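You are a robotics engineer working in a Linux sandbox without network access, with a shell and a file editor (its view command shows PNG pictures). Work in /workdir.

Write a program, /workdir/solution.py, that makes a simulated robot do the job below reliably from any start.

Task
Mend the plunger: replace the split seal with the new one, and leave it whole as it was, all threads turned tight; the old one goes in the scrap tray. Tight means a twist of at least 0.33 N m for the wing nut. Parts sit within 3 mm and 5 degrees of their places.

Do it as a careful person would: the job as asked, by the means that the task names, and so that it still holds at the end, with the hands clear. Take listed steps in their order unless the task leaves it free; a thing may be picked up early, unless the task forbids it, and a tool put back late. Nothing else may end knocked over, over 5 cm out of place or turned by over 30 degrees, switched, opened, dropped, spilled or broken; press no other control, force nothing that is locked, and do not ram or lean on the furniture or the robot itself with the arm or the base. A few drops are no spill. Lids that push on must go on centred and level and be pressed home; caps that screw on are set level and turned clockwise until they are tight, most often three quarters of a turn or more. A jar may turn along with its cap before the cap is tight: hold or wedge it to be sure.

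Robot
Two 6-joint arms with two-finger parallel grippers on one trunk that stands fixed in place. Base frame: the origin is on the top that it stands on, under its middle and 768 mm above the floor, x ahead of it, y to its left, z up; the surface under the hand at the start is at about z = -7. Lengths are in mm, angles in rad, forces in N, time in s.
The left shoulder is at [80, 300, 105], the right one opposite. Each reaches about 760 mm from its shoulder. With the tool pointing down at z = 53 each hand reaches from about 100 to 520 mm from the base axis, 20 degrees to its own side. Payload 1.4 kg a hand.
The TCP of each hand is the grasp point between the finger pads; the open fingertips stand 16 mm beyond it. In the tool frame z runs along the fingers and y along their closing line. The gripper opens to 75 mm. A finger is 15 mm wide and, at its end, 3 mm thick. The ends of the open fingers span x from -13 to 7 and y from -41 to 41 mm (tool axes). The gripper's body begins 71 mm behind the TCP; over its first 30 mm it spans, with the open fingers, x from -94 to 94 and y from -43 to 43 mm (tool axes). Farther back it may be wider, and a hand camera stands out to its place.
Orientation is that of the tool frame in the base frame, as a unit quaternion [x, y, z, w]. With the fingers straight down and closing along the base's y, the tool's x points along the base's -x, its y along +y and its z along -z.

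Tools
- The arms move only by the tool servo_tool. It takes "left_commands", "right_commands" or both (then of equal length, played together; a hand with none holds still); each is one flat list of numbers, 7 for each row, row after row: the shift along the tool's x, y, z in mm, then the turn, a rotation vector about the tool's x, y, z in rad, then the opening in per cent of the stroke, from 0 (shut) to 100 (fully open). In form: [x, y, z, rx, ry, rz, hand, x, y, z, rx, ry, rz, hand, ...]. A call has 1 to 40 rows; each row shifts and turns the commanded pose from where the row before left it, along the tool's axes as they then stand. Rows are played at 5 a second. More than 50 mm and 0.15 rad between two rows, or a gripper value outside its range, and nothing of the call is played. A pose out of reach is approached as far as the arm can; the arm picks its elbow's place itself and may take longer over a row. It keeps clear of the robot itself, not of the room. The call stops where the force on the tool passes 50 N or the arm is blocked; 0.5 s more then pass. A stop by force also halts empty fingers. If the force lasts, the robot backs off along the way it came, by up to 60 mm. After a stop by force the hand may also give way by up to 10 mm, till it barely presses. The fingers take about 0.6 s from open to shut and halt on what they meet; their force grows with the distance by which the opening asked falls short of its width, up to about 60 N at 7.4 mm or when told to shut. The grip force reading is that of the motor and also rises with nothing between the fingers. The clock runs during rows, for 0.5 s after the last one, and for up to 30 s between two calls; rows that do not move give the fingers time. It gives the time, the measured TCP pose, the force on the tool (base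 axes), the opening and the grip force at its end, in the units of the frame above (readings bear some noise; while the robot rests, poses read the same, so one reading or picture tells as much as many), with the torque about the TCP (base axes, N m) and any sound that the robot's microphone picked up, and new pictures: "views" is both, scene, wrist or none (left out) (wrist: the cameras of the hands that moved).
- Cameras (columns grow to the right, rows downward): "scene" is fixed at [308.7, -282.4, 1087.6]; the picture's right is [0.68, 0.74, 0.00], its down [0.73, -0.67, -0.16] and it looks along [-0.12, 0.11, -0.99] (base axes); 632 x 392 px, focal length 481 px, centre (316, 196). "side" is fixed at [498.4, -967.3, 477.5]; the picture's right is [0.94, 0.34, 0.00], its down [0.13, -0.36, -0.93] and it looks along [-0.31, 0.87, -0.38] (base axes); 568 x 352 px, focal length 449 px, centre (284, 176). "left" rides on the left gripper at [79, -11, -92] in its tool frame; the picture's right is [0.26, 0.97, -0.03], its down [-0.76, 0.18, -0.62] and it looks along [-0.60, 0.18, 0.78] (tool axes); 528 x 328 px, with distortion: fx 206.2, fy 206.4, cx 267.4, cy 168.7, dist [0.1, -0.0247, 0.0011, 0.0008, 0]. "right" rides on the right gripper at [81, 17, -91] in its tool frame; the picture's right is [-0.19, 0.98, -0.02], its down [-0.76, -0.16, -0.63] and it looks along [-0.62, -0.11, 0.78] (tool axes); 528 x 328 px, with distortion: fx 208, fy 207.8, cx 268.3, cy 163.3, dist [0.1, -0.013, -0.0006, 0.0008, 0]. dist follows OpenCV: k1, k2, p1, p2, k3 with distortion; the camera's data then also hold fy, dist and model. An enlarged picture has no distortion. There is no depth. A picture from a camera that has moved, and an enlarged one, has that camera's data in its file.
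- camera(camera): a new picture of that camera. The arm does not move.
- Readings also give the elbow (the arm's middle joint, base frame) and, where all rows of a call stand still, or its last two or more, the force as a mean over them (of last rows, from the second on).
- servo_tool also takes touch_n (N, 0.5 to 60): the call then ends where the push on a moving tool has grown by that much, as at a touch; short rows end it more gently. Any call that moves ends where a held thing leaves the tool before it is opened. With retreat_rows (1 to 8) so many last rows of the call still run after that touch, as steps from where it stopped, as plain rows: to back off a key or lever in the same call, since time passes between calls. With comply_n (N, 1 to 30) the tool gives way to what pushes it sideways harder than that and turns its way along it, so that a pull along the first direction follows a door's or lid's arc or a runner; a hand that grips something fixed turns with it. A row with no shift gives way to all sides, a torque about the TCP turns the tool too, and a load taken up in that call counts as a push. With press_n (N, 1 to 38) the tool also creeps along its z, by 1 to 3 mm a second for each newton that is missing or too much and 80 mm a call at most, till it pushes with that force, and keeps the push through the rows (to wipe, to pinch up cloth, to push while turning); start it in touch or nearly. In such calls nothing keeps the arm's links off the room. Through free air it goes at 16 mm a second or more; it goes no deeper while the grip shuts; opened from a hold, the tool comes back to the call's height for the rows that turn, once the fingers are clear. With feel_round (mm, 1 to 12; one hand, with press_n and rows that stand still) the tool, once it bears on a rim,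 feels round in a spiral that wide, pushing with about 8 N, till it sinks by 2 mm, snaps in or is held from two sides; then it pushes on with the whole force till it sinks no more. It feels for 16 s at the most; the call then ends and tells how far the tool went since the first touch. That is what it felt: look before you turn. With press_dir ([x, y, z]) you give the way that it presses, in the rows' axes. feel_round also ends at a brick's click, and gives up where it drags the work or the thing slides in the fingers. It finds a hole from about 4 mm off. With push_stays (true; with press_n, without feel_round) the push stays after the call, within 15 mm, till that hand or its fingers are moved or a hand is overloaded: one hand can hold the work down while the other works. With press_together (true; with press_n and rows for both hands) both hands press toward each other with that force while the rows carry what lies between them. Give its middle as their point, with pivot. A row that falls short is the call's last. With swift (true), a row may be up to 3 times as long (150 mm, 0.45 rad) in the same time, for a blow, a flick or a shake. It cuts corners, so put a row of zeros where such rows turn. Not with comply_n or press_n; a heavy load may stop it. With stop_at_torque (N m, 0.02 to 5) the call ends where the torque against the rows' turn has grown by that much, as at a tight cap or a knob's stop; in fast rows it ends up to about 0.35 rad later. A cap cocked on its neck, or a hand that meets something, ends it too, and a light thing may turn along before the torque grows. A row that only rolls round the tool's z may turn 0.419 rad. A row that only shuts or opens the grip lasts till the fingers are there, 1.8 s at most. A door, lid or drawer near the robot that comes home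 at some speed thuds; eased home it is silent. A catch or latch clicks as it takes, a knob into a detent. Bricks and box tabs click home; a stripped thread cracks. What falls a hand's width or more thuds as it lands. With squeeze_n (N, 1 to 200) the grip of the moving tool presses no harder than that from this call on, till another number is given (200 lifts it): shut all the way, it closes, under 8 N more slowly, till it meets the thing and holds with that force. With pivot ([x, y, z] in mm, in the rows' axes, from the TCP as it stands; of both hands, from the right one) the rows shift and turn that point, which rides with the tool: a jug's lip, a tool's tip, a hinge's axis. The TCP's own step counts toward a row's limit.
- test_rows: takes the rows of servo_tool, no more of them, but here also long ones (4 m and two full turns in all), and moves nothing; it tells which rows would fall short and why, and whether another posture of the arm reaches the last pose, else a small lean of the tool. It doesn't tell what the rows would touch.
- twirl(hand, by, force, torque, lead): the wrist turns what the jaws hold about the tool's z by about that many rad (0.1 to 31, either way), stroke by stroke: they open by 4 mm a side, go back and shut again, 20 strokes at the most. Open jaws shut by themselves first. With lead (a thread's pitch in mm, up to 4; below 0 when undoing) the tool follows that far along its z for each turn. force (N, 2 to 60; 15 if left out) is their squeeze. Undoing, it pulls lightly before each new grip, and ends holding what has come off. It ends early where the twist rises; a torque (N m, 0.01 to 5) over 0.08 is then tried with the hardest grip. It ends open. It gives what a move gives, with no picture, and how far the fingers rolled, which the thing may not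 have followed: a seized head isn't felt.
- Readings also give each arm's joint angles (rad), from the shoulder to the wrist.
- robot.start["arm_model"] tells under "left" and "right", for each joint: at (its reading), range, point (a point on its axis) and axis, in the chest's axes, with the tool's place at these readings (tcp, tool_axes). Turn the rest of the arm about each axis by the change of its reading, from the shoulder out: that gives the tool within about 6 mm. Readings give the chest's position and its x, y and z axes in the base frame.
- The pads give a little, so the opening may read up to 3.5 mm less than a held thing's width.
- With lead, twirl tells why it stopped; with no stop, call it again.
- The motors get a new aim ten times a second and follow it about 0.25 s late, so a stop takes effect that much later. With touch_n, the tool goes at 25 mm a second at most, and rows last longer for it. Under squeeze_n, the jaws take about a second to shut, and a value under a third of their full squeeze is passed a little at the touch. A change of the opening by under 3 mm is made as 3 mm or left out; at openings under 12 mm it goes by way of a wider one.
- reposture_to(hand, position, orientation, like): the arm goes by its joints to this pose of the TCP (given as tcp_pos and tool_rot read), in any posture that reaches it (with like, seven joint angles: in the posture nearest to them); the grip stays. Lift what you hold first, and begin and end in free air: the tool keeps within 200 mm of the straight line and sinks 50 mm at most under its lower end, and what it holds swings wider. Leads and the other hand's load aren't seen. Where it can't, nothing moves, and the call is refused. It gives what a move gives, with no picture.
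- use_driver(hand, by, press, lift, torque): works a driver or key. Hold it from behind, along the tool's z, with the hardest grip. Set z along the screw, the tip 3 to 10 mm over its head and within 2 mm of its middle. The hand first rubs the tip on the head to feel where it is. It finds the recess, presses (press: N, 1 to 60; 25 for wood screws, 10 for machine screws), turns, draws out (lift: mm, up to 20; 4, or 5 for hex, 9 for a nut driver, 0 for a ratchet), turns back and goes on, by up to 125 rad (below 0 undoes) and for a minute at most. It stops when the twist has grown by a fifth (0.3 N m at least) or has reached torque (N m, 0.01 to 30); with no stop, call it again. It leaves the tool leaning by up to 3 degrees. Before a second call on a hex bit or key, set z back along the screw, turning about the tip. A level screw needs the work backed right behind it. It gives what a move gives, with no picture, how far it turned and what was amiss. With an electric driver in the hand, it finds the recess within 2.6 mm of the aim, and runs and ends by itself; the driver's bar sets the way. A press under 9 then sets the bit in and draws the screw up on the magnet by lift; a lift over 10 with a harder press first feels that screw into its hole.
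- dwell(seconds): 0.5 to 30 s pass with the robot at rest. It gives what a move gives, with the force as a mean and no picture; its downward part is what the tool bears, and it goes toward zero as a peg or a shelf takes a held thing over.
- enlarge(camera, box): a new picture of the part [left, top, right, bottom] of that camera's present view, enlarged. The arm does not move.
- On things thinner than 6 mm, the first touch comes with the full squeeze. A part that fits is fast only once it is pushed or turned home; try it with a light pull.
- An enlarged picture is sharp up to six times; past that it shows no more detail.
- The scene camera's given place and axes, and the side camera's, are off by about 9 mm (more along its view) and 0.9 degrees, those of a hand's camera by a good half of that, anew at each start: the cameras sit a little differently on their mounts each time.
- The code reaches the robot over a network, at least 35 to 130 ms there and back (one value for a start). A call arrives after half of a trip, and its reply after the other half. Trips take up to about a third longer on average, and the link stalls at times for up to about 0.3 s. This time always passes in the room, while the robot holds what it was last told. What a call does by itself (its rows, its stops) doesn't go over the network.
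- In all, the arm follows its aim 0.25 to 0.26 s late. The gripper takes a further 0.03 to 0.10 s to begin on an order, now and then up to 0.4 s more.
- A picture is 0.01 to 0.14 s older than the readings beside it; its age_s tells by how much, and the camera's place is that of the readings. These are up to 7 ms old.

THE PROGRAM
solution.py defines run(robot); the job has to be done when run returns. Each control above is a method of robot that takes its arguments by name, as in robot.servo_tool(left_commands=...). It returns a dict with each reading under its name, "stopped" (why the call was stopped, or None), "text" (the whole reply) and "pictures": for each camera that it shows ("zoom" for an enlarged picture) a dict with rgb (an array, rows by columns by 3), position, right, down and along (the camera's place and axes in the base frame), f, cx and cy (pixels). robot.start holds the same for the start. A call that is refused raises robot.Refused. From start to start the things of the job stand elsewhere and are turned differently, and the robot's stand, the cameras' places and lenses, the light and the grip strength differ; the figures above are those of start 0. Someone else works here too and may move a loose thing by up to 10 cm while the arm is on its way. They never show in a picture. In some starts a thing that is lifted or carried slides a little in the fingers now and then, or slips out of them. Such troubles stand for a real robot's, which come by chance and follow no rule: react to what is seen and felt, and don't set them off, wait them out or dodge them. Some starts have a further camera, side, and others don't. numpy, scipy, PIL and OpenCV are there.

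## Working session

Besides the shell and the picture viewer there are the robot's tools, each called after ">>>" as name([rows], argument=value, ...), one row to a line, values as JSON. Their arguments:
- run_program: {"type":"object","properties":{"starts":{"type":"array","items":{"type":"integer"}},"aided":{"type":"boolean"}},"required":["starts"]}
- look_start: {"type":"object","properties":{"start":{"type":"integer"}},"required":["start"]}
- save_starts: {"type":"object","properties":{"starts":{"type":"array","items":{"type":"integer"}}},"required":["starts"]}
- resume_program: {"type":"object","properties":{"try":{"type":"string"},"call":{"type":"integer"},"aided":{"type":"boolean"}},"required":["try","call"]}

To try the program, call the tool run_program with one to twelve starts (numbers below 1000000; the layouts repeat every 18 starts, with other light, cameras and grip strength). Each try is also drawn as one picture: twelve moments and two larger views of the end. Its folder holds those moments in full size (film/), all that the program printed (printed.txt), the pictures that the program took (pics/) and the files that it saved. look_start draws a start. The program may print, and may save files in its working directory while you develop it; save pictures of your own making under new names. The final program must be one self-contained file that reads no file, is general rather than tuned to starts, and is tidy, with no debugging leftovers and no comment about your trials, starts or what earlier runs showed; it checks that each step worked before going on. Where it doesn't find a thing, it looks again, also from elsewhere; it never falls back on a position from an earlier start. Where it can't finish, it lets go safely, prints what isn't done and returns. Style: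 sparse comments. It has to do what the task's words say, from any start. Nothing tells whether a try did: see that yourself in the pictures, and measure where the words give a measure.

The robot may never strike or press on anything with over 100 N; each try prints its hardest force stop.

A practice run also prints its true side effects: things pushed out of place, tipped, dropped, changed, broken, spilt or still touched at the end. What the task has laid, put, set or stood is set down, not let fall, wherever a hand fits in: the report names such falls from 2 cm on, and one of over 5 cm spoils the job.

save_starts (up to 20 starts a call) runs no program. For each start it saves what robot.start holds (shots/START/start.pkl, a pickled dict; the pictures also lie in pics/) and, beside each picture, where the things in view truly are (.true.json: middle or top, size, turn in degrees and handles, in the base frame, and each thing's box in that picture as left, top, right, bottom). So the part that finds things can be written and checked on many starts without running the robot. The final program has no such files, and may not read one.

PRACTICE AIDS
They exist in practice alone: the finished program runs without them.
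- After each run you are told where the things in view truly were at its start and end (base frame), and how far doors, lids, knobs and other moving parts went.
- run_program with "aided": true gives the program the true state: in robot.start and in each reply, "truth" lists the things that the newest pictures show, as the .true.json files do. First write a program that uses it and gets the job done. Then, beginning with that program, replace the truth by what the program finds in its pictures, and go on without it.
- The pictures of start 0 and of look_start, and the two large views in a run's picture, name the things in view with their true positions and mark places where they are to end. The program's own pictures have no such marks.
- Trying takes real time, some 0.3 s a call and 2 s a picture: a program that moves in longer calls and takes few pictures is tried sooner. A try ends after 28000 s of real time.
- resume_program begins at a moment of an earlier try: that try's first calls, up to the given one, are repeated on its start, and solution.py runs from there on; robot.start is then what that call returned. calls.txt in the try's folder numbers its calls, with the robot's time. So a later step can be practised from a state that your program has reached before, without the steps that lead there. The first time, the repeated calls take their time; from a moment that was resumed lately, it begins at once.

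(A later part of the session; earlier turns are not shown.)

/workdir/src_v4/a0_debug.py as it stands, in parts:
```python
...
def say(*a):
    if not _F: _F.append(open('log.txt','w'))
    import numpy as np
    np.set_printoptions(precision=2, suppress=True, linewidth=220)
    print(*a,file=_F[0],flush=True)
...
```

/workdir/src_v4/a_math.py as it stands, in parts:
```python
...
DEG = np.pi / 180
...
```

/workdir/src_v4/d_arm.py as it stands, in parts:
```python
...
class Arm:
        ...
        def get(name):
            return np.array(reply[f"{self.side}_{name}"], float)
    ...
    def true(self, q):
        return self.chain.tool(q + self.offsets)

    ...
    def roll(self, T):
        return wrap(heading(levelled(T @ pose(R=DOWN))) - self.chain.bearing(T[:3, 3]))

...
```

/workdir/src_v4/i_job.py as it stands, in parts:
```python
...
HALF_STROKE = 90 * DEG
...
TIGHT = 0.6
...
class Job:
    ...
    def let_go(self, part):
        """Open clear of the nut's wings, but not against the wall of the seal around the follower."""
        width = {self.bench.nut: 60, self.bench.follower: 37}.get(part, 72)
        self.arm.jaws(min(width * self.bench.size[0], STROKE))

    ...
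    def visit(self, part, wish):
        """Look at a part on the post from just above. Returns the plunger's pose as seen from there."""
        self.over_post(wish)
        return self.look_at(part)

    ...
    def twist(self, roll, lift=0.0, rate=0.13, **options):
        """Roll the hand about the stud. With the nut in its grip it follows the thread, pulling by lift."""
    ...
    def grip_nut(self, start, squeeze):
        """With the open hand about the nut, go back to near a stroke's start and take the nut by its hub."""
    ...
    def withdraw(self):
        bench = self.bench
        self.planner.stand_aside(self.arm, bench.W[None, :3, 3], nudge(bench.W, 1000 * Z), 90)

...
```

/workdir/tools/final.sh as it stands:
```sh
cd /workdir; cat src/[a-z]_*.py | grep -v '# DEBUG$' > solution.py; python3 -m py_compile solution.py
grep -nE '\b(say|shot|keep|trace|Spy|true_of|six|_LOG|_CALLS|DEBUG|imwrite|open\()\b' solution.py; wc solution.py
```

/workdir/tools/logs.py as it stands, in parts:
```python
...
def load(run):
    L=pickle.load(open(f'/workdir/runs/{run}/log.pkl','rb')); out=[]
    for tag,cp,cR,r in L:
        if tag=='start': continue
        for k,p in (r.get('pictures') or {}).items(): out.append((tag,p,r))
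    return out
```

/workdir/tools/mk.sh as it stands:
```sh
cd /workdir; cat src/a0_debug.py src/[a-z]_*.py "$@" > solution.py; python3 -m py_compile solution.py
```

```bash
cd /workdir && sed -n 1,330p src/i_job.py
```

```text
# ---------------------------------------------------------------- the job

ROLLS = np.arange(-105, 106, 15) * DEG
HALF_STROKE = 90 * DEG
SQUEEZE = 40.0
TIGHT = 0.6
TIPPED = 28 * DEG


class Job:
    def __init__(self, robot):
        self.robot, self.bench = robot, Bench(robot)
        self.planner, self.scene = Planner(self.bench), Scene(robot, self.bench)
        self.arm = self.camera = None
        self.wish = self.grip_width = 0.0

    # ------------------------------------------------------------ finding things

    def survey(self):
        """Find the plunger, the tray and the new seal from above, moving the arms out of the view as needed."""
        bench, scene = self.bench, self.scene
        for attempt in range(7):
            if bench.tray is None:
                scene.find_tray()
            if bench.W is None:
                scene.find_plunger()
            if bench.W is not None and bench.new.place == LOST:
                scene.find_new_seal()
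            if attempt and bench.tray is not None and bench.new.place != LOST:
                break
            middle = scene.middle if bench.W is None else bench.W[:3, 3]
            unseen = scene.whole.ground(bench.level)[::4, ::4][(scene.whole.hidden if attempt < 4 else scene.latest)[::4, ::4]]
            unseen = unseen[np.linalg.norm(unseen - middle, axis=1) < 260 + 40 * attempt]
            arms = sorted(bench.arms, key=lambda arm: arm.radius(middle))[::-1 if attempt % 3 == 2 else 1]
            if len(unseen) and any(self.planner.stand_aside(arm, unseen, scene.eye, 20) for arm in arms[:attempt + 1]):
                scene.refresh()
        if bench.W is None or bench.tray is None:
            raise Trouble("the plunger or the scrap tray is nowhere to be seen")

    def calibrate(self):
        bench, planner = self.bench, self.planner
        self.arm = arm = bench.arm = min(bench.arms, key=lambda arm: arm.radius(bench.W[:3, 3]))
        self.camera, arm.opening = HandCamera(self.robot, bench), STROKE
        self.make_room(bench.W[:3, 3])
        inward = unit((arm.foot - bench.W[:3, 3]) * [1, 1, 0])
        for wish in (0, 75, -75, 0, 40, -40, 90, -90):
            before, known = bench.W, len(self.camera.looks)
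            back = 0 if known else np.clip(arm.radius(bench.W[:3, 3]) - 170, 0, 40)
            tips = bench.W[:3, 3] + back * inward + (121 * bench.size[2] + 7 if known else HIGH) * Z
            options = [(arm.upright(tips, roll), 15 * abs(roll / DEG - wish)) for roll in ROLLS]
            planner.travel(arm, planner.choose(arm, options, skip=["plunger"]), ["plunger"] if known else [])
            if self.camera.study():
                self.scene.align(bench.W @ inv(before))
            if len(self.camera.looks) == 4:
                return
        raise Trouble("the hand camera cannot make the plunger out")

    def make_room(self, place):
        for arm in self.bench.arms:
            if arm is not self.arm:
                self.planner.stand_aside(arm, place[None], pose(place + 1000 * Z), 150)

    def uncover(self, places):
        for arm in sorted(self.bench.arms, key=lambda arm: arm is self.arm):
            self.planner.stand_aside(arm, places, self.scene.eye, 30)

    def seek(self, part):
        """Look for a lost part on the post, from above, and with the hand's camera from round about."""
        arm, bench = self.arm, self.bench
        if part.place != LOST:
            return
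        if not len(part.trail):
            part.lose(*bench.W[:3, 3] + rings((120, 0)))
        trail, arm.opening = part.trail + bench.level * Z, STROKE
        if np.linalg.norm(trail - bench.W[:3, 3], axis=1).min() < 45:
            part.put(POST, pose(STUD_TOP * bench.size * Z))
            self.over_post(self.wish)
            if self.camera.inspect(part)[1]:
                return
            part.place = LOST
        unseen = np.vstack(trail[:, None] + rings((30, 0), (80, 0), (150, 0), (230, 0), count=7))
        for _ in range(3):
            if len(unseen):
                self.uncover(unseen)
                view = self.scene.bench_view()
                if self.scene.search(view, part, 330):
                    return
                unseen = unseen[view.sample(view.hidden, unseen[None])[0] > 0]
        for k, aside in enumerate(rings((90, 0), count=6) @ rot(self.wish * Z)):
            place = trail[k * len(trail) // 6] + aside
            options = [(arm.upright(place + height * Z, roll), height) for roll in ROLLS[::2] for height in (110, HIGH)]
            with contextlib.suppress(Trouble):
                self.planner.travel(arm, self.planner.choose(arm, options, worst=1500))
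                if self.camera.search(self.camera.bench_view(), part, 260):
                    return
        raise Trouble(f"the {part.name} is nowhere to be seen")

    # ------------------------------------------------------------ taking things

    def grasp(self, part, T, roll):
        """The tool's pose for a part that stands at T."""
        return self.arm.upright(T[:3, 3] + part.grip * self.bench.size * Z, roll)

    def wing_roll(self, near):
        """The roll nearest to this one that puts the pads beside the nut's wings."""
        T = self.bench.pose(self.bench.nut)
        return near + wrap(heading(T) - self.arm.chain.bearing(T[:3, 3]) - near, np.pi)

    def spans(self, part):
        return -6 < self.arm.width - part.width * self.bench.size[0] < 2.5

    def close_on(self, part, squeeze=SQUEEZE, anyhow=False):
        self.arm.trail.clear()
        self.arm.jaws(0, squeeze_n=squeeze)
        self.grip_width = self.arm.width
        if not (self.arm.width > 5 if anyhow else self.spans(part)):
            raise Trouble(f"the fingers missed the {part.name}")

    def let_go(self, part):
        """Open clear of the nut's wings, but not against the wall of the seal around the follower."""
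        width = {self.bench.nut: 60, self.bench.follower: 37}.get(part, 72)
        self.arm.jaws(min(width * self.bench.size[0], STROKE))

    def rise(self, by, step=6.0):
        return self.arm.move(nudge(self.arm.goal, by * Z), step)

    def lag(self):
        return (self.arm.T - self.arm.goal)[2, 3]

    def still_holds(self, part):
        if self.arm.width < self.grip_width - 2.5:
            raise Trouble(f"the {part.name} has slipped")

    def confirm(self, part):
        self.still_holds(part)
        if not self.camera.check_grip(part):
            raise Trouble(f"the {part.name} is not in the fingers as it should be")

    def sits_right(self, part):
        """Whether the held part is upright in the hand, and taken where it should be."""
        limit = {self.bench.nut: 7, self.bench.old: 32}.get(part, 13) * DEG
        return self.spans(part) and slope(pose(R=DOWN) @ part.T) < limit

    def over_post(self, wish):
        """Bring the empty hand to just above the plunger."""
        arm, bench = self.arm, self.bench
        tips = bench.W[:3, 3] + (bench.crown() + 8) * Z
        near = norm((apply(arm.T, TIP * Z) - tips)[:2]) < 12
        if near:
            self.rise(max(tips[2] - apply(arm.goal, TIP * Z)[2], 0))
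        arm.opening = STROKE
        options = [(arm.upright(tips, roll), 3 * abs(roll - wish) / DEG) for roll in ROLLS]
        self.planner.travel(arm, self.planner.choose(arm, options, (-45, 0, 15), ["plunger"]), ["plunger"] * near)

    def visit(self, part, wish):
        """Look at a part on the post from just above. Returns the plunger's pose as seen from there."""
        self.over_post(wish)
        return self.look_at(part)

    def look_at(self, part):
        W, there = self.camera.inspect(part)
        if not there:
            part.lose(W[:3, 3])
            raise Trouble(f"the {part.name} is not on the plunger")
        return W

    def take(self, part):
        """Get a part into the hand, from wherever it is."""
        self.seek(part)
        if part.place == LYING:
            self.pick_up(part)
        elif part.place == POST and part is self.bench.nut:
            self.unscrew()
        elif part.place == POST:
            self.grip_on_post(part, self.visit(part, self.wish))
            if part is self.bench.follower:
                self.rise(22, 0.3)  # slowly, as it sits tight in the seal
            self.lift_off(part)

    def take_upright(self, part):
        for _ in range(5):
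            self.take(part)
            if self.sits_right(part):
                return
            self.park(part)
        raise Trouble(f"the {part.name} cannot be stood up")

    def grip_on_post(self, part, W):
        arm = self.arm
        arm.jaws(min(part.width * self.bench.size[0] + (16 if part.shape is SEAL else 9) + 30 * slope(part.T), STROKE))
        arm.settle(self.grasp(part, W @ part.T, arm.roll(arm.goal)))
        self.close_on(part)
        part.put(HELD, inv(arm.T) @ W @ part.T)

    def lift_off(self, part):
        bench = self.bench
        clear = bench.level + STUD_TOP * bench.size[2] + 4
        for _ in range(3):
            self.still_holds(part)
            self.rise(min(clear + 8 - bench.floor(part, bench.pose(part)), 45 + self.lag()), 3)
            self.confirm(part)
            if bench.floor(part, bench.pose(part)) > clear:
                return
        self.rise(self.lag())
        part.put(POST, inv(bench.W) @ bench.pose(part))
        raise Trouble(f"the {part.name} does not come off")

    def grasps(self, part):
        """Tool poses that take a lying part, with costs. A hand that leans along a tipped part can stand it up."""
        arm, bench, T = self.arm, self.bench, part.T
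        tipped = slope(T) > TIPPED
        turns = np.arange(0, 360, 12) * DEG + np.arctan2(-T[2, 0], T[2, 1])
        if part is bench.nut:
            turns = np.array([0, 180] if tipped and abs(T[2, 0]) < 0.6 else [90, 270]) * DEG
        point = apply(T, (part.widest * bench.size if tipped else part.grip * bench.size + TIP - PAD) * Z)
        floor, options = bench.floor(part, T), []
        lines = rot(turns[:, None] * Z) @ X @ T[:3, :3].T
        for line in unit(lines[np.abs(lines[:, 2]) < (0.8 if part is bench.nut else 0.15)] * [1, 1, 0]):
            for lean in np.arange(-48, 49, 4 if tipped else 12) * DEG:
                tool = pose(point, rot(lean * line) @ np.c_[np.cross(Z, line), line, -Z]) @ pose(-PAD)
                clearance = lowest(tool, arm.opening)[0] - floor
                tool = nudge(tool, -Z * (clearance if tipped and part is bench.nut else min(clearance - 1, 0)))
                if lowest(arm.eased(tool), arm.opening)[1] > floor + 7:
                    options.append((tool, (15 * slope(pose(R=DOWN) @ inv(tool) @ T) + abs(arm.roll(tool) - self.wish)) / DEG))
        return options

    def lookout(self, part, T):
        """The tool pose T, raised till the fingertips are clear of a lying part."""
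        return self.arm.eased(nudge(T, (self.bench.hull(part, part.T)[:, 2].max() + 20 - apply(T, TIP * Z)[2]) * Z))

    def pick_up(self, part):
        arm, bench = self.arm, self.bench
        self.make_room(part.T[:3, 3])
        for look in range(5):
            tipped = slope(part.T) > TIPPED
            arm.opening = min((np.ptp(part.hull[:, 0]) if tipped else part.width + 4) * bench.size[0] + 14, STROKE)
            options = [(T, cost + 3 * bool(look) * norm(gap(arm.T, T)[3:]) / DEG) for T, cost in self.grasps(part)]
            T = self.planner.choose(arm, options, (0, 30), [part.name])
            lookout = self.lookout(part, T)
            way = gap(arm.T, lookout)
            if look and norm(way[:3]) < 15 and norm(way[3:]) < 20 * DEG:
                break
            self.planner.travel(arm, lookout)
            self.camera.sight(part)
        else:
            raise Trouble(f"the {part.name} does not lie still")
        arm.move(nudge(lookout, -12 * Z))
        arm.settle(T)
        self.close_on(part, anyhow=tipped)
        part.put(HELD, inv(arm.T) @ part.T)
        self.rise(25)
        self.confirm(part)

    # ------------------------------------------------------------ putting things down

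    def holding_poses(self, part, place, lean=np.pi):
        """Tool poses that hold a part at a place, as upright as that much lean makes it, with a cost for the roll."""
        hanging = self.arm.upright(place) @ part.T
        turn = swing(hanging[:3, 2], Z)
        R = rot(unit(turn) * min(norm(turn), lean)) @ hanging[:3, :3]
        return [(self.bench.resting(part, place, rot(Z * roll) @ R) @ inv(part.T), abs(roll - self.wish) / DEG)
                for roll in ROLLS]

    def best_lean(self, part):
        """The most that the hand can lean over the bench without leaving the held part in the balance."""
        tilt = slope(pose(R=DOWN) @ part.T)
        balance = np.arctan2(part.hull[0, 0] * self.bench.size[0], part.height / 2 * self.bench.size[2])
        for lean in np.arange(60, -1, -3) * DEG:
            T, _ = self.holding_poses(part, self.arm.foot + 300 * X, lean)[0]
            if lowest(T, self.arm.width + 12)[1] > 7 and not balance - 3 * DEG < tilt - lean < 85 * DEG:
                break
        return lean

    def lower(self, part, T):
        """Go down to about T, till what is held bears on something."""
        arm = self.arm
        self.still_holds(part)
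        stop = arm.move(nudge(T, 7 * Z), 6)
        if not stop:
            arm.settle(nudge(T, 7 * Z), 2)
        for depth in (3, 7, 11, 15, 20, 26):
            before = arm.T[2, 3]
            stop = stop or arm.move(nudge(T, -depth * Z), 2.5)
            self.still_holds(part)
            if stop:
                raise Trouble(f"the hand was stopped ({stop})")
            if before - arm.T[2, 3] < 1 and self.lag() > 4:
                self.rise(self.lag() + 1)
                return
        raise Trouble("nothing is there to set it on")

    def release(self, part, T):
        """Set the held part down at about T and look at it. Returns the view."""
        arm, bench = self.arm, self.bench
        self.lower(part, arm.eased(T))
        T = bench.pose(part)
        place = np.r_[bench.middle(part, T)[:2], bench.floor(part, T)]
        part.put(LYING, T)
        arm.jaws(min(arm.width + 12, STROKE))
        down, up = arm.goal, self.lookout(part, arm.goal)
        arm.move(up, 6)
        if slope(T) < 75 * DEG:
            part.T = bench.resting(part, place, levelled(T))
        if part.shape is SEAL and self.camera.recognise(part, part.T)[1] < FOUND:
            arm.move(nudge(down, -18 * Z), 4)  # strips off a seal that sticks to a finger
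            arm.move(up, 6)
        return self.camera.sight(part)

    def park(self, part):
        """Set the held part down on a bare piece of the bench."""
        arm, bench, planner = self.arm, self.bench, self.planner
        lean = self.best_lean(part)
        # a part that stays tipped is easiest to stand up well out, with its top towards the arm
        nearest = 310 if slope(pose(R=DOWN) @ part.T) - lean > 60 * DEG else 190
        places = np.array([arm.foot + [r * np.cos(a), r * np.sin(a), bench.level]
                           for r in range(nearest, 421, 20) for a in np.arange(-100, 101, 4) * DEG])
        room = np.min([self.scene.room(places)] + [solid.distance(places + 8 * Z) for solid in bench.solids()], axis=0)
        costs = (0.3 * np.maximum(95 - room, 0) ** 2 + 0.5 * np.linalg.norm(places - bench.W[:3, 3], axis=1)
                 + np.abs(np.linalg.norm(places - arm.foot, axis=1) - 270))
        options = [(T, cost + costs[k] + 600 * (T @ part.T)[:3, 2] @ unit(places[k] - arm.foot))
                   for k in np.argsort(costs)[:36:3] if room[k] > 35
                   for T, cost in self.holding_poses(part, places[k], lean)[1::3]]
        T = planner.choose(arm, options, (0, 30))
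        say('park lean', lean / DEG, 'room', room[np.argsort(costs)[:36:3]])  # DEBUG
        planner.travel(arm, nudge(T, 25 * Z))
        self.release(part, T)

    def over_tray(self, part, height, skip):
```

```bash
cd /workdir && sed -n 331,641p src/i_job.py
```

```text
        arm, bench = self.arm, self.bench
        long_side = bench.tray[:3, np.argmax(bench.tray_size)]
        options = [(T, cost + 150 * (1 - abs(T[:3, 1] @ long_side)) + 5 * len(skip) * norm(gap(arm.T, arm.eased(T))[3:]) / DEG)
                   for T, cost in self.holding_poses(part, bench.tray[:3, 3] + 3 * Z, 8 * DEG)]
        T = self.planner.choose(arm, options, (0, 55), ["tray"])
        self.planner.travel(arm, nudge(T, height * Z), skip)
        return T

    def scrap(self, part):
        bench = self.bench
        for _ in range(4):
            place = bench.tray[:3, 3]
            self.make_room(place)
            self.over_tray(part, 70, [])
            if not self.camera.sight_tray():
                self.uncover(place + rings((40, 0), (110, 0), (170, 0)))
                self.scene.refresh()
                self.scene.find_tray()
            elif norm(bench.tray[:3, 3] - place) < 25:
                break
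        else:
            raise Trouble("the scrap tray is not where it was")
        view = self.release(part, self.over_tray(part, 48, ["tray"]))
        around = np.r_[bench.middle(part, part.T)[:2], bench.floor(part, part.T)] + rings((35, 0), count=36) * bench.size
        around = around[in_sight(around, view.eye, [bench.body(part, part.T), *view.screens])]
        say('in tray', len(around), np.percentile(view.sample(view.tones[..., 1], around[None]), [10, 50]))  # DEBUG
        if slope(part.T) > 15 * DEG or np.median(view.sample(view.tones[..., 1], around[None])) < 0.17:
            raise Trouble(f"the {part.name} does not lie in the tray")

    # ------------------------------------------------------------ the post and its thread

    def centre_over_stud(self, part, wish):
        """Hold a part level just above the stud. Returns the plunger's pose as seen from there."""
        arm, bench = self.arm, self.bench
        top = (STUD_TOP * bench.size + (3 if part is bench.nut else 7)) * Z
        options = [(T, (2 * abs(wrap(arm.roll(T) - wish)) + 40 * norm(gap(T, arm.eased(T))[3:])) / DEG)
                   for T, _ in self.holding_poses(part, apply(bench.W, top))]
        T = self.planner.choose(arm, options, (part.seat * bench.size[2] - top[2], 5), ["plunger"])
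        self.planner.travel(arm, nudge(T, 7 * Z))
        for _ in range(4):
            self.still_holds(part)
            W, there = self.camera.inspect(part)
            if not (there and self.sits_right(part)):
                raise Trouble(f"the {part.name} is not in the fingers as it should be")
            now = bench.pose(part)
            wanted = pose(apply(W, top), levelled(now)[:3, :3])
            miss = gap(now, wanted)
            arm.settle(wanted @ inv(part.T), 0.5)
            if norm(miss[:2]) < 2.5 and norm(miss[3:]) < 4 * DEG:
                self.still_holds(part)
                return W
        raise Trouble(f"the {part.name} cannot be centred")

    def wipe_seal_off(self, push):
        """Draw the follower up the stud while pushing it sideways, so that the seal under it is peeled off."""
        arm, bench, follower = self.arm, self.bench, self.bench.follower
        cone = apply(self.centre_over_stud(follower, self.wish), 85 * bench.size * Z)
        self.rise(cone[2] - bench.pose(follower)[2, 3], 3)
        self.still_holds(follower)
        centred, side = nudge(arm.goal, self.lag() * Z), push * unit(arm.goal[:3, 1] * [1, 1, 0])
        bench.old.put(POST, pose(85 * bench.size * Z))
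        arm.move(nudge(about(cone, 8 * DEG * unit(np.cross(side, Z))) @ centred, side), 3)
        self.rise(18 * bench.size[2], 0.5)
        arm.move(nudge(centred, 18 * bench.size * Z), 3)
        self.lift_off(follower)

    def push_home(self, part, W):
        """Push the held part down the post till it stops on its seat."""
        arm, bench = self.arm, self.bench
        seat = (W @ bench.seat(part))[2, 3]
        stop = self.rise(seat - bench.pose(part)[2, 3] - 3, 3)
        while not stop and self.lag() < 42:
            self.still_holds(part)
            before = arm.T[2, 3]
            stop = self.rise(-6, 3)
            above = bench.pose(part)[2, 3] - seat
            if above < -2 or (above < 1 and before - arm.T[2, 3] < 0.8):
                break
        say('pushed', bench.pose(part)[2, 3] - seat, self.lag(), arm.force)  # DEBUG
        part.put(POST, nudge(bench.seat(part), max(bench.pose(part)[2, 3] - seat, 0) * Z))
        self.rise(max(self.lag() - (10 if part is bench.new else 3), 0))
        self.let_go(part)

    def twist(self, roll, lift=0.0, rate=0.13, **options):
        """Roll the hand about the stud. With the nut in its grip it follows the thread, pulling by lift."""
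        arm, bench, nut = self.arm, self.bench, self.bench.nut
        first, before = arm.roll(arm.goal), arm.roll(arm.T)
        lead = PITCH * bench.size[2] / (2 * np.pi) * (arm.opening == 0)
        axis = bench.W @ pose(nut.T[2, 3] * Z)
        rolls = np.linspace(first, roll, int(abs(roll - first) / rate) + 2)[1:]
        stop = arm.follow([arm.eased(self.grasp(nut, nudge(axis, (lift + lead * (r - before)) * Z), r)) for r in rolls],
                          **options)
        if lead:
            turned = arm.roll(arm.T) - before
            nut.T = nudge(nut.T, [0, 0, lead * turned, 0, 0, turned])
            self.still_holds(nut)
        return stop

    def grip_nut(self, start, squeeze):
        """With the open hand about the nut, go back to near a stroke's start and take the nut by its hub."""
        arm, bench, nut = self.arm, self.bench, self.bench.nut
        near = start - np.sign(start) * 70 * DEG
        self.twist(self.wing_roll(near))
        W = self.look_at(nut)
        if abs(self.wing_roll(near) - arm.roll(arm.goal)) > 20 * DEG:
            self.twist(self.wing_roll(near))
            W = bench.W
        arm.settle(self.grasp(nut, W @ pose(nut.T[2, 3] * Z), self.wing_roll(near)), 1)
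        self.close_on(nut, squeeze)

    def comes_off(self, pull):
        """Pull lightly on the gripped nut. True, with the nut in the hand, if no thread holds it."""
        arm, nut = self.arm, self.bench.nut
        before, goal = arm.T, nudge(arm.goal, self.lag() * Z)
        arm.move(nudge(goal, pull * Z), 5)
        say('pull', pull, (arm.T - before)[2, 3])  # DEBUG
        if (arm.T - before)[2, 3] > 2 + pull / 12:
            nut.put(HELD, inv(before) @ self.bench.pose(nut))
        else:
            arm.move(goal)
        return nut.place == HELD

    def unscrew(self):
        arm, bench, nut = self.arm, self.bench, self.bench.nut
        self.visit(nut, self.wish)
        first = nut.T[2, 3]
        for stroke in range(28):
            self.grip_nut(-HALF_STROKE, 60 if stroke < 2 else SQUEEZE)
            idle = max((stroke - 2) * PITCH * bench.size[2] / 2 - (nut.T[2, 3] - first), 0)
            self.twist(HALF_STROKE, 1.5)
            if (nut.T[2, 3] > (STUD_TOP - 8) * bench.size[2] or idle > 1) and self.comes_off(min(8 + 6 * idle, 25)):
                self.lift_off(nut)
                return
            self.let_go(nut)
        raise Trouble("the wing nut does not come off")

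    def start_thread(self):
        arm, bench, nut = self.arm, self.bench, self.bench.nut
        W = self.centre_over_stud(nut, 105 * DEG - abs(self.wish) / 2)
        self.rise(-11, 2)
        arm.follow([arm.eased(nudge(arm.goal, aside)) for aside in rings((2, 0), (3.5, 0), (1.5, 0), (0, 0))[:37]])
        self.still_holds(nut)
        say('nut entered', apply(W, STUD_TOP * bench.size * Z)[2] - bench.pose(nut)[2, 3], self.lag())  # DEBUG
        goal, foot = nudge(arm.goal, (self.lag() - 4) * Z), bench.pose(nut)[:3, 3]
        turns = np.linspace(0, -HALF_STROKE - arm.roll(goal), 30)[1:]
        arm.follow([arm.eased(about(foot, a * Z) @ goal) for a in turns], stop_at_torque=0.3)
        nut.put(POST, inv(W) @ bench.pose(nut))
        if self.comes_off(8):
            raise Trouble("the wing nut has not caught the thread")
        self.rise(self.lag() - 1)
        self.let_go(nut)

    def run_down(self):
        """Screw the nut down stroke by stroke. True once it is tight."""
        arm, bench, nut = self.arm, self.bench, self.bench.nut
        running, heights = [0.0], []
        while len(heights) < 7 or heights[-1] < heights[-7] - 1.2:
            self.grip_nut(HALF_STROKE, 60)
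            heights.append(gap(bench.seat(nut), nut.T)[2])
            stop = self.twist(-HALF_STROKE, -1.5, 0.13 if heights[-1] > 1.6 else 0.04, stop_at_torque=0.3)
            tight = stop and self.tighten(np.median(running))
            if not stop:
                running.append(arm.torque[2])
            self.let_go(nut)
            if tight:
                return True
        return False

    def tighten(self, running):
        """Turn on in small steps. True once the nut bears the tightening torque beyond the running one."""
        arm, torques = self.arm, [0.0]
        while arm.roll(arm.goal) > -HALF_STROKE - 22 * DEG and np.mean(torques[-2:]) < TIGHT:
            self.twist(arm.roll(arm.goal) - (1.2 if torques[-1] > 0.25 else 2.5) * DEG, -1)
            torques.append(arm.torque[2] - running)
        self.twist(arm.roll(arm.T) - 0.5 * DEG)
        return np.mean(torques[-2:]) >= TIGHT

    # ------------------------------------------------------------ the steps

    def set_aside(self, part):
        self.take(part)
        pushes = [-46, 40, -33, 26]
        while part is self.bench.follower and self.camera.seal_clings():
            if not pushes:
                raise Trouble("the split seal does not come off the follower")
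            self.wipe_seal_off(pushes.pop())
        self.park(part)
        if part is self.bench.follower and self.camera.seal_clings():
            raise Trouble("the follower still stands in the split seal")

    def discard(self, part):
        self.take_upright(part)
        self.scrap(part)

    def fit_on(self, part):
        for _ in range(4):
            self.seek(part)
            if part.place == POST:
                W = self.visit(part, self.arm.roll(self.arm.goal))
                short = gap(self.bench.seat(part), part.T)[2]
                if short < 3 and slope(part.T) < 5 * DEG:
                    return
                if short < 9 and slope(part.T) < 7 * DEG:
                    self.grip_on_post(part, W)
                    self.push_home(part, W)
                    continue
            self.take_upright(part)
            self.push_home(part, self.centre_over_stud(part, self.wish))
        raise Trouble(f"the {part.name} is not on its seat")

    def put_back(self, follower):
        seal = self.bench.new
        self.seek(seal)
        if seal.place != POST:
            if follower.place != LYING:
                self.set_aside(follower)
            self.fit_on(seal)
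        self.fit_on(follower)
        self.look_at(seal)

    def screw_on(self, nut):
        bench = self.bench
        self.seek(nut)
        if nut.place == POST:
            self.visit(nut, self.wish)
        if nut.place != POST or nut.T[2, 3] > (STUD_TOP - 1.2) * bench.size[2] or slope(nut.T) > 7 * DEG:
            self.take_upright(nut)
            self.start_thread()
        tight = self.run_down()
        self.visit(nut, self.wish)
        if gap(bench.seat(nut), nut.T)[2] > 2.5:
            self.unscrew()
            raise Trouble("the wing nut does not go down to its seat")
        if not tight:
            raise Trouble("the wing nut does not get tight")

    def withdraw(self):
        bench = self.bench
        self.planner.stand_aside(self.arm, bench.W[None, :3, 3], nudge(bench.W, 1000 * Z), 90)

    def recover(self):
        """After a step has gone wrong: find out what is still in the hand, and get the hand clear."""
        arm, bench = self.arm, self.bench
        if len(bench.at(HELD)) > 1:
            bench.old.put(POST, bench.seat(bench.old))
        arm.move(arm.T, 5)
        width = np.inf
        while bench.at(HELD) and arm.width < width - 0.3:
            width = arm.width
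            arm.jaws(0)
        tips = apply(arm.T, TIP * Z)
        at_post = norm((tips - bench.W[:3, 3])[:2]) < 45
        top = bench.level + (STUD_TOP * bench.size[2] if at_post else 30)
        for part in bench.at(HELD):
            if arm.width < 1.5 or (arm.width < self.grip_width - 2.5 and tips[2] < top + 2):
                part.lose(*arm.trail)
        self.grip_width = arm.width
        if not bench.at(HELD) and not arm.opening and arm.width > 1.5:
            arm.jaws(min(arm.width + 9, STROKE))
        self.rise(max(top + 32 - tips[2], 0), 4)
        for part in bench.at(HELD):
            if not self.camera.check_grip(part):
                self.park(part)

    def attempt(self, step, *parts):
        """Do a step, trying again with the hand turned otherwise. Returns the last trouble if no try works."""
        last = None
        for wish in (0, 0, 45, -45, 20, 90, -90, -20):
            self.wish = wish * DEG
            try:
                if last and self.arm:
                    self.recover()
                step(*parts)
                return None
            except (Trouble, self.robot.Refused, ValueError, IndexError, cv2.error) as trouble:
                if not isinstance(trouble, Trouble): import traceback; say("ERROR", traceback.format_exc())  # DEBUG
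                say('TROUBLE', trouble)  # DEBUG
                last = trouble
        return last

    def give_up(self):
        """Set down what is in the hand, and withdraw."""
        self.recover()
        for part in self.bench.at(HELD):
            self.park(part)
        self.withdraw()


def run(robot):
    robot = Spy(robot)  # DEBUG
    job = Job(robot)
    bench = job.bench
    steps = [("find the plunger and the scrap tray", job.survey),
             ("measure the plunger", job.calibrate),
             ("find the new seal", job.seek, bench.new),
             ("take the wing nut off", job.set_aside, bench.nut),
             ("take the follower off", job.set_aside, bench.follower),
             ("put the split seal in the scrap tray", job.discard, bench.old),
             ("fit the new seal", job.fit_on, bench.new),
             ("put the follower back", job.put_back, bench.follower),
             ("screw the wing nut tight", job.screw_on, bench.nut),
             ("withdraw the hand", job.withdraw)]
    for k, (name, *step) in enumerate(steps):
        say('STEP', name)  # DEBUG
        trouble = job.attempt(*step)
        if trouble:
            if job.arm:
                job.attempt(job.give_up)
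            print(f"Gave up, because {trouble}. Not done: {', '.join(left[0] for left in steps[k:])}.")
            return
    print("The plunger is mended.")
```

```bash
cd /workdir && cat exp/x3.py | head -60 && python3 - <<'E'
import json
t=json.load(open('shots/0/pics/000_scene.true.json')) if __import__('os').path.exists('shots/0/pics/000_scene.true.json') else None
print(json.dumps(t)[:2500])
E
```

```text
# fault injection for practice: the fingers open at random while something is carried
_J=[]; _drops={}
_init=Job.__init__
def _i(self,robot):
    _init(self,robot); _J.extend([self,np.random.default_rng(int(abs(robot.start['pictures']['scene']['position'][0])*100)+SALT)])
Job.__init__=_i
SALT=0
_send=Arm.send
def send(self,aims,**o):
    job,dice=_J; held=job.bench.at(HELD)
    if self is job.arm and held and self.width>8 and not self.opening and _drops.get(held[0].name,0)<2 and dice.random()<0.012+0.012*min(len(aims),25):
        k=dice.integers(len(aims)); _drops[held[0].name]=_drops.get(held[0].name,0)+1
        if k: _send(self,aims[:k],**o)
        say('DROP',held[0].name,self.T[:3,3]-job.bench.W[:3,3])
        self.opening=min(self.width+10,75); _send(self,[self.aim]*3); self.opening=0
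        aims=[self.aim]*3+list(aims[k:])
    return _send(self,aims,**o)
Arm.send=send
{"time_s": 0.0, "things": [{"name": "new seal", "centre": [366.0, -375.0, 2.0], "size": [59.0, 57.0, 18.0], "yaw": -122.0, "tilt": 0, "foot_top_z": [-7.0, 11.0], "box": [287, 313, 313, 340]}, {"name": "brass follower", "centre": [306.0, -184.0, 83.0], "size": [48.0, 45.0, 27.0], "yaw": -48.0, "tilt": 0, "foot_top_z": [69.0, 96.0], "box": [334, 234, 356, 256]}, {"name": "wing nut", "centre": [306.0, -184.0, 109.0], "size": [46.0, 20.0, 21.0], "yaw": 113.0, "tilt": 0, "foot_top_z": [99.0, 119.0], "box": [341, 233, 352, 254]}, {"name": "split seal", "centre": [306.0, -184.0, 75.0], "size": [59.0, 57.0, 18.0], "yaw": -48.0, "tilt": 0, "foot_top_z": [66.0, 83.0], "box": [332, 231, 359, 258]}, {"name": "pump scrap", "top": [123.0, -121.0, -3.0], "size": [137.0, 105.0], "yaw": -102.0}, {"name": "soap box", "centre": [339.0, 490.0, 20.0], "size": [100.0, 39.0, 54.0], "yaw": -7.0, "tilt": 0, "foot_top_z": [-7.0, 47.0], "box": [532, 41, 577, 89]}, {"name": "leaflet", "centre": [497.0, -87.0, 115.0], "size": [410.0, 200.0, 245.0], "yaw": -48.0, "tilt": 0, "foot_top_z": [-7.0, 238.0], "box": [385, 171, 500, 392]}, {"name": "mosquito coil box", "centre": [266.0, 573.0, 58.0], "size": [129.0, 35.0, 131.0], "yaw": -1.0, "tilt": 0, "foot_top_z": [-7.0, 124.0], "box": [579, 0, 606, 22]}, {"name": "scrap tray", "centre": [123.0, -121.0, 5.0], "size": [143.0, 111.0, 25.0], "yaw": -102.0, "tilt": 0, "foot_top_z": [-7.0, 18.0], "box": [272, 137, 345, 205]}]}
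```

```bash
cd /workdir && cat > exp/x6.py <<'E'
# practice only: after the job, grip the nut again and log its true yaw against the torque
_J=[]
_init=Job.__init__
def _i(self,robot):
    _init(self,robot); _J.append(self)
Job.__init__=_i
def _yaw(job):
    r=job.robot.camera(camera=job.arm.side)
    t=[t for t in r.get('truth') or [] if t['name']=='wing nut']
    return (t[0]['yaw'],t[0]['foot_top_z']) if t else None
def tighten(self, running):
    arm, torques = self.arm, [0.0]
    while arm.roll(arm.goal) > -HALF_STROKE - 22 * DEG and np.mean(torques[-2:]) < TIGHT:
        self.twist(arm.roll(arm.goal) - (1.2 if torques[-1] > 0.25 else 2.5) * DEG, -1)
        torques.append(arm.torque[2] - running)
        say('TQ', round(arm.roll(arm.T)/DEG,1), round(arm.torque[2],2), round(running,2), _yaw(self))
    self.twist(arm.roll(arm.T) - 0.5 * DEG)
    say('TQ eased', round(arm.roll(arm.T)/DEG,1), round(arm.torque[2],2), _yaw(self))
    return np.mean(torques[-2:]) >= TIGHT
Job.tighten=tighten
_run=run
def run(robot):
    _run(robot)
    job=_J[0]; arm=job.arm; nut=job.bench.nut
    job.robot.dwell(seconds=20)
    job.visit(nut,0)
    say('TQ later',_yaw(job))
    job.grip_nut(HALF_STROKE,60)
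    for k in range(40):
        job.twist(arm.roll(arm.goal)-2*DEG,-1)
        say('TQ again', round(arm.roll(arm.T)/DEG,1), round(arm.torque[2],2), _yaw(job))
        if arm.torque[2]>0.9: break
    job.twist(arm.roll(arm.T)-0.5*DEG); job.let_go(nut); job.visit(nut,0); job.withdraw()
E
sh tools/mk.sh exp/x6.py
```

```text
(no output)
```

>>> run_program(starts=[1003,1004,1005,1006], aided=true)

```text
start 1003: the program ran to its end; ended at 792 s after 450 calls; force stops 0; side effects: none; picture: runs/037_start1003/film.png
truly, at the start (base frame, mm): new seal middle [212.0, 9.0, 7.0], turned -5.0 degrees; brass follower middle [235.0, 165.0, 78.0], turned -131.0 degrees; wing nut middle [235.0, 165.0, 101.0], turned 7.0 degrees; split seal middle [235.0, 165.0, 71.0], turned -131.0 degrees; pump scrap top [329.0, 282.0, 3.0], turned -106.0 degrees; scrap tray middle [329.0, 282.0, 11.0], turned -106.0 degrees; leaflet middle [419.0, 50.0, 120.0], turned -129.0 degrees; pump barrel middle [206.0, -398.0, 125.0], turned 134.0 degrees; soap box middle [778.0, 162.0, 42.0], turned -19.0 degrees
truly, at the end (base frame, mm): new seal middle [235.0, 165.0, 71.0], turned -12.0 degrees; brass follower middle [236.0, 166.0, 78.0], turned -131.0 degrees; wing nut middle [235.0, 165.0, 99.0], turned -114.0 degrees; split seal middle [330.0, 282.0, 11.0], turned -96.0 degrees; pump scrap top [329.0, 282.0, 3.0], turned -106.0 degrees; scrap tray middle [329.0, 282.0, 11.0], turned -106.0 degrees; pump barrel middle [206.0, -398.0, 125.0], turned 134.0 degrees; leaflet middle [419.0, 50.0, 120.0], turned -129.0 degrees
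The plunger is mended.

start 1004: the program ran to its end; ended at 888 s after 507 calls; force stops 0; side effects: none; picture: runs/037_start1004/film.png
truly, at the start (base frame, mm): new seal middle [215.0, -244.0, 3.0], turned -107.0 degrees; brass follower middle [220.0, -67.0, 70.0], turned -96.0 degrees; wing nut middle [220.0, -67.0, 90.0], turned -96.0 degrees; split seal middle [220.0, -67.0, 63.0], turned -96.0 degrees; pump scrap top [158.0, 85.0, -1.0], turned -118.0 degrees; soap box middle [618.0, 258.0, 22.0], turned -52.0 degrees; leaflet middle [534.0, -60.0, 116.0], turned -80.0 degrees; pump barrel middle [464.0, -580.0, 118.0], turned -123.0 degrees; mosquito coil box middle [664.0, 386.0, 13.0], turned -78.0 degrees; scrap tray middle [158.0, 85.0, 6.0], turned -118.0 degrees
truly, at the end (base frame, mm): new seal middle [220.0, -67.0, 63.0], turned -23.0 degrees; brass follower middle [220.0, -67.0, 70.0], turned -98.0 degrees; wing nut middle [220.0, -67.0, 90.0], turned 41.0 degrees; split seal middle [160.0, 84.0, 6.0], turned -150.0 degrees; pump scrap top [158.0, 85.0, -1.0], turned -118.0 degrees; soap box middle [618.0, 258.0, 22.0], turned -52.0 degrees; mosquito coil box middle [664.0, 386.0, 13.0], turned -78.0 degrees; scrap tray middle [158.0, 85.0, 6.0], turned -118.0 degrees; leaflet middle [534.0, -60.0, 116.0], turned -80.0 degrees; pump barrel middle [464.0, -580.0, 118.0], turned -123.0 degrees
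The plunger is mended.

start 1005: the program ran to its end; ended at 801 s after 483 calls; force stops 0; side effects: none; picture: runs/037_start1005/film.png
truly, at the start (base frame, mm): new seal middle [282.0, 64.0, 0.0], turned -24.0 degrees; brass follower middle [347.0, 213.0, 81.0], turned -135.0 degrees; wing nut middle [347.0, 213.0, 106.0], turned -57.0 degrees; split seal middle [347.0, 213.0, 72.0], turned -135.0 degrees; pump scrap top [456.0, 494.0, -5.0], turned -158.0 degrees; pump barrel middle [244.0, -425.0, 120.0], turned 144.0 degrees; scrap tray middle [456.0, 494.0, 5.0], turned -158.0 degrees; leaflet middle [625.0, 84.0, 125.0], turned -125.0 degrees
truly, at the end (base frame, mm): new seal middle [347.0, 214.0, 72.0], turned 10.0 degrees; brass follower middle [347.0, 213.0, 81.0], turned -159.0 degrees; wing nut middle [347.0, 213.0, 105.0], turned -128.0 degrees; split seal middle [456.0, 496.0, 4.0], turned -31.0 degrees; pump scrap top [456.0, 494.0, -5.0], turned -158.0 degrees; pump barrel middle [244.0, -425.0, 120.0], turned 144.0 degrees; scrap tray middle [456.0, 494.0, 6.0], turned -158.0 degrees; leaflet middle [625.0, 84.0, 125.0], turned -125.0 degrees
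The plunger is mended.

start 1006: the program ran to its end; ended at 703 s after 426 calls; force stops 0; side effects: none; picture: runs/037_start1006/film.png
truly, at the start (base frame, mm): new seal middle [205.0, -226.0, 6.0], turned 170.0 degrees; brass follower middle [265.0, -31.0, 82.0], turned -87.0 degrees; wing nut middle [265.0, -31.0, 105.0], turned 68.0 degrees; split seal middle [265.0, -31.0, 74.0], turned -87.0 degrees; pump scrap top [306.0, 236.0, 2.0], turned -89.0 degrees; scrap tray middle [306.0, 236.0, 11.0], turned -89.0 degrees; soap box middle [714.0, 347.0, 28.0], turned -41.0 degrees; leaflet middle [591.0, 18.0, 132.0], turned -88.0 degrees; pump barrel middle [690.0, -442.0, 140.0], turned 175.0 degrees; mosquito coil box middle [719.0, 523.0, 62.0], turned -46.0 degrees
truly, at the end (base frame, mm): new seal middle [264.0, -32.0, 74.0], turned 143.0 degrees; brass follower middle [264.0, -31.0, 82.0], turned -90.0 degrees; wing nut middle [265.0, -31.0, 104.0], turned 3.0 degrees; split seal middle [308.0, 237.0, 10.0], turned -179.0 degrees; pump scrap top [306.0, 237.0, 2.0], turned -89.0 degrees; scrap tray middle [306.0, 237.0, 11.0], turned -89.0 degrees; leaflet middle [591.0, 18.0, 132.0], turned -88.0 degrees
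The plunger is mended.
```

```bash
cd /workdir && for s in 1003 1004 1005 1006; do echo == $s; grep '^TQ' runs/037_start$s/log.txt | awk '{printf "%s | ", $0} NR%3==0{print ""}' | sed 's/TQ //g'; echo; done | cut -c1-200; grep -E "TROUBLE|ERROR" runs/037*/log.txt
```

```text
== 1003
-57.9 0.15 0.06 (-95.0, [90.0, 108.0]) | -59.3 0.31 0.06 (-96.0, [90.0, 108.0]) | -61.1 0.38 0.06 (-98.0, [90.0, 108.0]) | 
-62.8 0.44 0.06 (-99.0, [90.0, 108.0]) | -63.7 0.52 0.06 (-100.0, [90.0, 108.0]) | -64.6 0.57 0.06 (-101.0, [90.0, 108.0]) | 
-65.8 0.49 0.06 (-102.0, [90.0, 108.0]) | -66.9 0.49 0.06 (-103.0, [90.0, 108.0]) | -68.0 0.58 0.06 (-104.0, [90.0, 108.0]) | 
-68.9 0.57 0.06 (-105.0, [90.0, 108.0]) | -70.1 0.67 0.06 (-106.0, [90.0, 108.0]) | -71.3 0.66 0.06 (-106.0, [90.0, 108.0]) | 
eased -71.2 -0.12 (-107.0, [90.0, 108.0]) | later (-107.0, [90.0, 108.0]) | again -69.9 0.37 (-107.0, [90.0, 108.0]) | 
again -71.0 0.49 (-107.0, [90.0, 108.0]) | again -72.0 0.58 (-107.0, [90.0, 108.0]) | again -73.6 0.66 (-107.0, [90.0, 108.0]) | 
again -74.9 0.68 (-108.0, [90.0, 108.0]) | again -76.8 0.75 (-110.0, [90.0, 108.0]) | again -78.1 0.88 (-111.0, [90.0, 108.0]) | 
again -80.2 0.84 (-112.0, [90.0, 108.0]) | again -82.2 0.9 (-113.0, [90.0, 108.0]) | again -84.4 0.96 (-114.0, [90.0, 108.0]) | 

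== 1004
8.6 0.18 0.04 (63.0, [81.0, 98.0]) | 6.9 0.31 0.04 (62.0, [81.0, 98.0]) | 5.8 0.3 0.04 (61.0, [81.0, 98.0]) | 
4.8 0.38 0.04 (60.0, [81.0, 98.0]) | 3.8 0.37 0.04 (59.0, [81.0, 98.0]) | 2.9 0.45 0.04 (58.0, [81.0, 98.0]) | 
1.7 0.42 0.04 (57.0, [81.0, 98.0]) | 0.8 0.59 0.04 (56.0, [81.0, 98.0]) | -0.2 0.51 0.04 (55.0, [81.0, 98.0]) | 
-1.2 0.53 0.04 (54.0, [81.0, 98.0]) | -2.1 0.54 0.04 (53.0, [81.0, 98.0]) | -3.4 0.62 0.04 (52.0, [81.0, 98.0]) | 
-4.3 0.58 0.04 (51.0, [81.0, 98.0]) | -5.5 0.63 0.04 (50.0, [81.0, 98.0]) | -6.6 0.64 0.04 (49.0, [81.0, 98.0]) | 
-7.4 0.69 0.04 (49.0, [81.0, 98.0]) | eased -7.3 0.04 (49.0, [81.0, 98.0]) | later (49.0, [81.0, 98.0]) | 
again -6.2 0.22 (49.0, [81.0, 98.0]) | again -6.5 0.54 (48.0, [81.0, 98.0]) | again -7.4 0.62 (48.0, [81.0, 98.0]) | 
again -8.7 0.76 (48.0, [81.0, 98.0]) | again -10.4 0.72 (46.0, [81.0, 98.0]) | again -11.8 0.77 (45.0, [81.0, 98.0]) | 
again -14.1 0.78 (44.0, [81.0, 98.0]) | again -15.6 0.89 (43.0, [81.0, 98.0]) | again -17.5 0.8 (42.0, [81.0, 98.0]) | 
again -19.1 1.04 (41.0, [81.0, 98.0]) | 
== 1005
90.5 0.21 0.06 (-106.0, [94.0, 115.0]) | 88.6 0.52 0.06 (-108.0, [94.0, 115.0]) | 88.0 0.33 0.06 (-109.0, [94.0, 115.0]) | 
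87.1 0.36 0.06 (-109.0, [94.0, 115.0]) | 86.0 0.41 0.06 (-110.0, [94.0, 115.0]) | 84.7 0.49 0.06 (-111.0, [94.0, 115.0]) | 
83.4 0.47 0.06 (-113.0, [94.0, 115.0]) | 82.3 0.46 0.06 (-113.0, [94.0, 115.0]) | 81.3 0.49 0.06 (-114.0, [94.0, 115.0]) | 
80.8 0.55 0.06 (-115.0, [94.0, 115.0]) | 80.0 0.63 0.06 (-115.0, [94.0, 115.0]) | 78.7 0.6 0.06 (-116.0, [94.0, 115.0]) | 
77.8 0.62 0.06 (-117.0, [94.0, 115.0]) | 76.6 0.67 0.06 (-118.0, [94.0, 115.0]) | 75.4 0.63 0.06 (-119.0, [94.0, 115.0]) | 
74.7 0.68 0.06 (-119.0, [94.0, 115.0]) | 73.4 0.75 0.06 (-120.0, [94.0, 115.0]) | eased 73.6 0.01 (-120.0, [94.0, 115.0]) | 
later (-120.0, [94.0, 115.0]) | again 77.4 0.28 (-120.0, [94.0, 115.0]) | again 76.5 0.35 (-120.0, [94.0, 115.0]) | 
again 75.5 0.44 (-120.0, [94.0, 115.0]) | again 74.2 0.55 (-120.0, [94.0, 115.0]) | again 72.9 0.7 (-120.0, [94.0, 115.0]) | 
again 71.5 0.76 (-121.0, [94.0, 115.0]) | again 69.3 0.84 (-122.0, [94.0, 115.0]) | again 68.3 0.77 (-122.0, [94.0, 115.0]) | 
again 66.5 0.83 (-123.0, [94.0, 115.0]) | again 64.0 0.81 (-123.0, [94.0, 115.0]) | again 62.1 0.75 (-123.0, [94.0, 115.0]) | 
again 60.1 0.77 (-123.0, [94.0, 115.0]) | again 57.3 0.8 (-124.0, [94.0, 115.0]) | again 55.3 0.64 (-124.0, [94.0, 115.0]) | 
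again 53.0 0.6 (-124.0, [94.0, 115.0]) | again 51.6 0.71 (-124.0, [94.0, 115.0]) | again 50.3 0.9 (-125.0, [94.0, 115.0]) | 
again 48.5 0.87 (-126.0, [94.0, 115.0]) | again 47.1 0.96 (-128.0, [94.0, 115.0]) | 
== 1006
-39.2 0.16 0.06 (15.0, [94.0, 114.0]) | -40.3 0.36 0.06 (14.0, [94.0, 114.0]) | -41.2 0.53 0.06 (13.0, [94.0, 114.0]) | 
-42.3 0.41 0.06 (13.0, [94.0, 114.0]) | -43.1 0.43 0.06 (12.0, [94.0, 114.0]) | -44.3 0.5 0.06 (11.0, [94.0, 114.0]) | 
-45.1 0.52 0.06 (10.0, [94.0, 114.0]) | -46.2 0.52 0.06 (9.0, [94.0, 114.0]) | -47.1 0.6 0.06 (8.0, [94.0, 114.0]) | 
-48.1 0.74 0.06 (8.0, [94.0, 114.0]) | eased -47.6 -0.05 (8.0, [94.0, 114.0]) | later (8.0, [94.0, 114.0]) | 
again -46.1 0.23 (8.0, [94.0, 114.0]) | again -46.8 0.31 (8.0, [94.0, 114.0]) | again -48.4 0.52 (7.0, [94.0, 114.0]) | 
again -49.1 0.64 (7.0, [94.0, 114.0]) | again -51.2 0.62 (7.0, [94.0, 114.0]) | again -52.7 0.74 (5.0, [94.0, 114.0]) | 
again -54.5 0.73 (4.0, [94.0, 114.0]) | again -56.3 0.93 (3.0, [94.0, 114.0]) | 
```

```bash
cd /workdir && sh tools/final.sh; python3 -m pyflakes solution.py 2>&1 | head; awk 'length>125{print FILENAME": "FNR": "length}' solution.py; grep -n '#' solution.py | grep -v -- '# -----'; python3 - <<'E'
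import ast,re,collections
src=open('/workdir/solution.py').read()
t=ast.parse(src)
names=collections.Counter()
for n in ast.walk(t):
    if isinstance(n,ast.Name) and isinstance(n.ctx,ast.Load): names[n.id]+=1
    if isinstance(n,ast.Attribute) and isinstance(n.ctx,ast.Load): names[n.attr]+=1
for n in ast.walk(t):
    if isinstance(n,(ast.FunctionDef,ast.ClassDef)) and not names[n.name] and not n.name.startswith('__'): print('unused def',n.name)
    if isinstance(n,ast.Attribute) and isinstance(n.ctx,ast.Store) and not names[n.attr]: print('unused attr',n.attr,n.lineno)
for n in t.body:
    if isinstance(n,ast.Assign):
        for m in ast.walk(n):
            if isinstance(m,ast.Name) and isinstance(m.ctx,ast.Store) and not names[m.id]: print('unused const',m.id)
for f in ast.walk(t):
    if isinstance(f,ast.FunctionDef):
        st={m.id for m in ast.walk(f) if isinstance(m,ast.Name) and isinstance(m.ctx,ast.Store)}|{a.arg for a in f.args.args}
        ld={m.id for m in ast.walk(f) if isinstance(m,ast.Name) and isinstance(m.ctx,ast.Load)}
        if st-ld-{'_'}: print('unused local',f.name,st-ld-{'_'})
E
```

```text
 2022 12131 99555 solution.py
python3.13: No module named pyflakes
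solution.py: 919: 133
solution.py: 1015: 129
solution.py: 1058: 126
solution.py: 1125: 126
solution.py: 1140: 143
solution.py: 1152: 127
solution.py: 1343: 129
solution.py: 1424: 127
solution.py: 1616: 126
solution.py: 1722: 127
124:UNSEEN = 0.35  # what an edge point out of sight scores
125:ANY, WARM, COOL, DARK = range(4)  # how the inner side of an outline differs from what lies behind it
419:# z, back, front and thickness, in tool axes
475:# balls (x, y, z, radius) in tool axes that cover a shut finger; the gripper's body and camera; the unrolled wrist
784:SURE, FOUND = 0.6, 0.66  # the share of its edges by which a part counts as seen: where it must be, and anywhere
785:# the shades of the leaflet's print from its top down, 0 for ink to 9 for paper
888:    whole = None  # an earlier whole view to compare with
964:                continue  # the leaflet shows drawings of the parts
1104:HIGH = 165.0  # fingertips this far above the bench pass over all low things
1569:                self.rise(22, 0.3)  # slowly, as it sits tight in the seal
1697:            arm.move(nudge(down, -18 * Z), 4)  # strips off a seal that sticks to a finger
1705:        # a part that stays tipped is easiest to stand up well out, with its top towards the arm
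unused attr force 566
unused local run {'name'}
unused local stands_alone {'self'}
unused local travel {'cost'}
unused local unscrew {'arm'}
```

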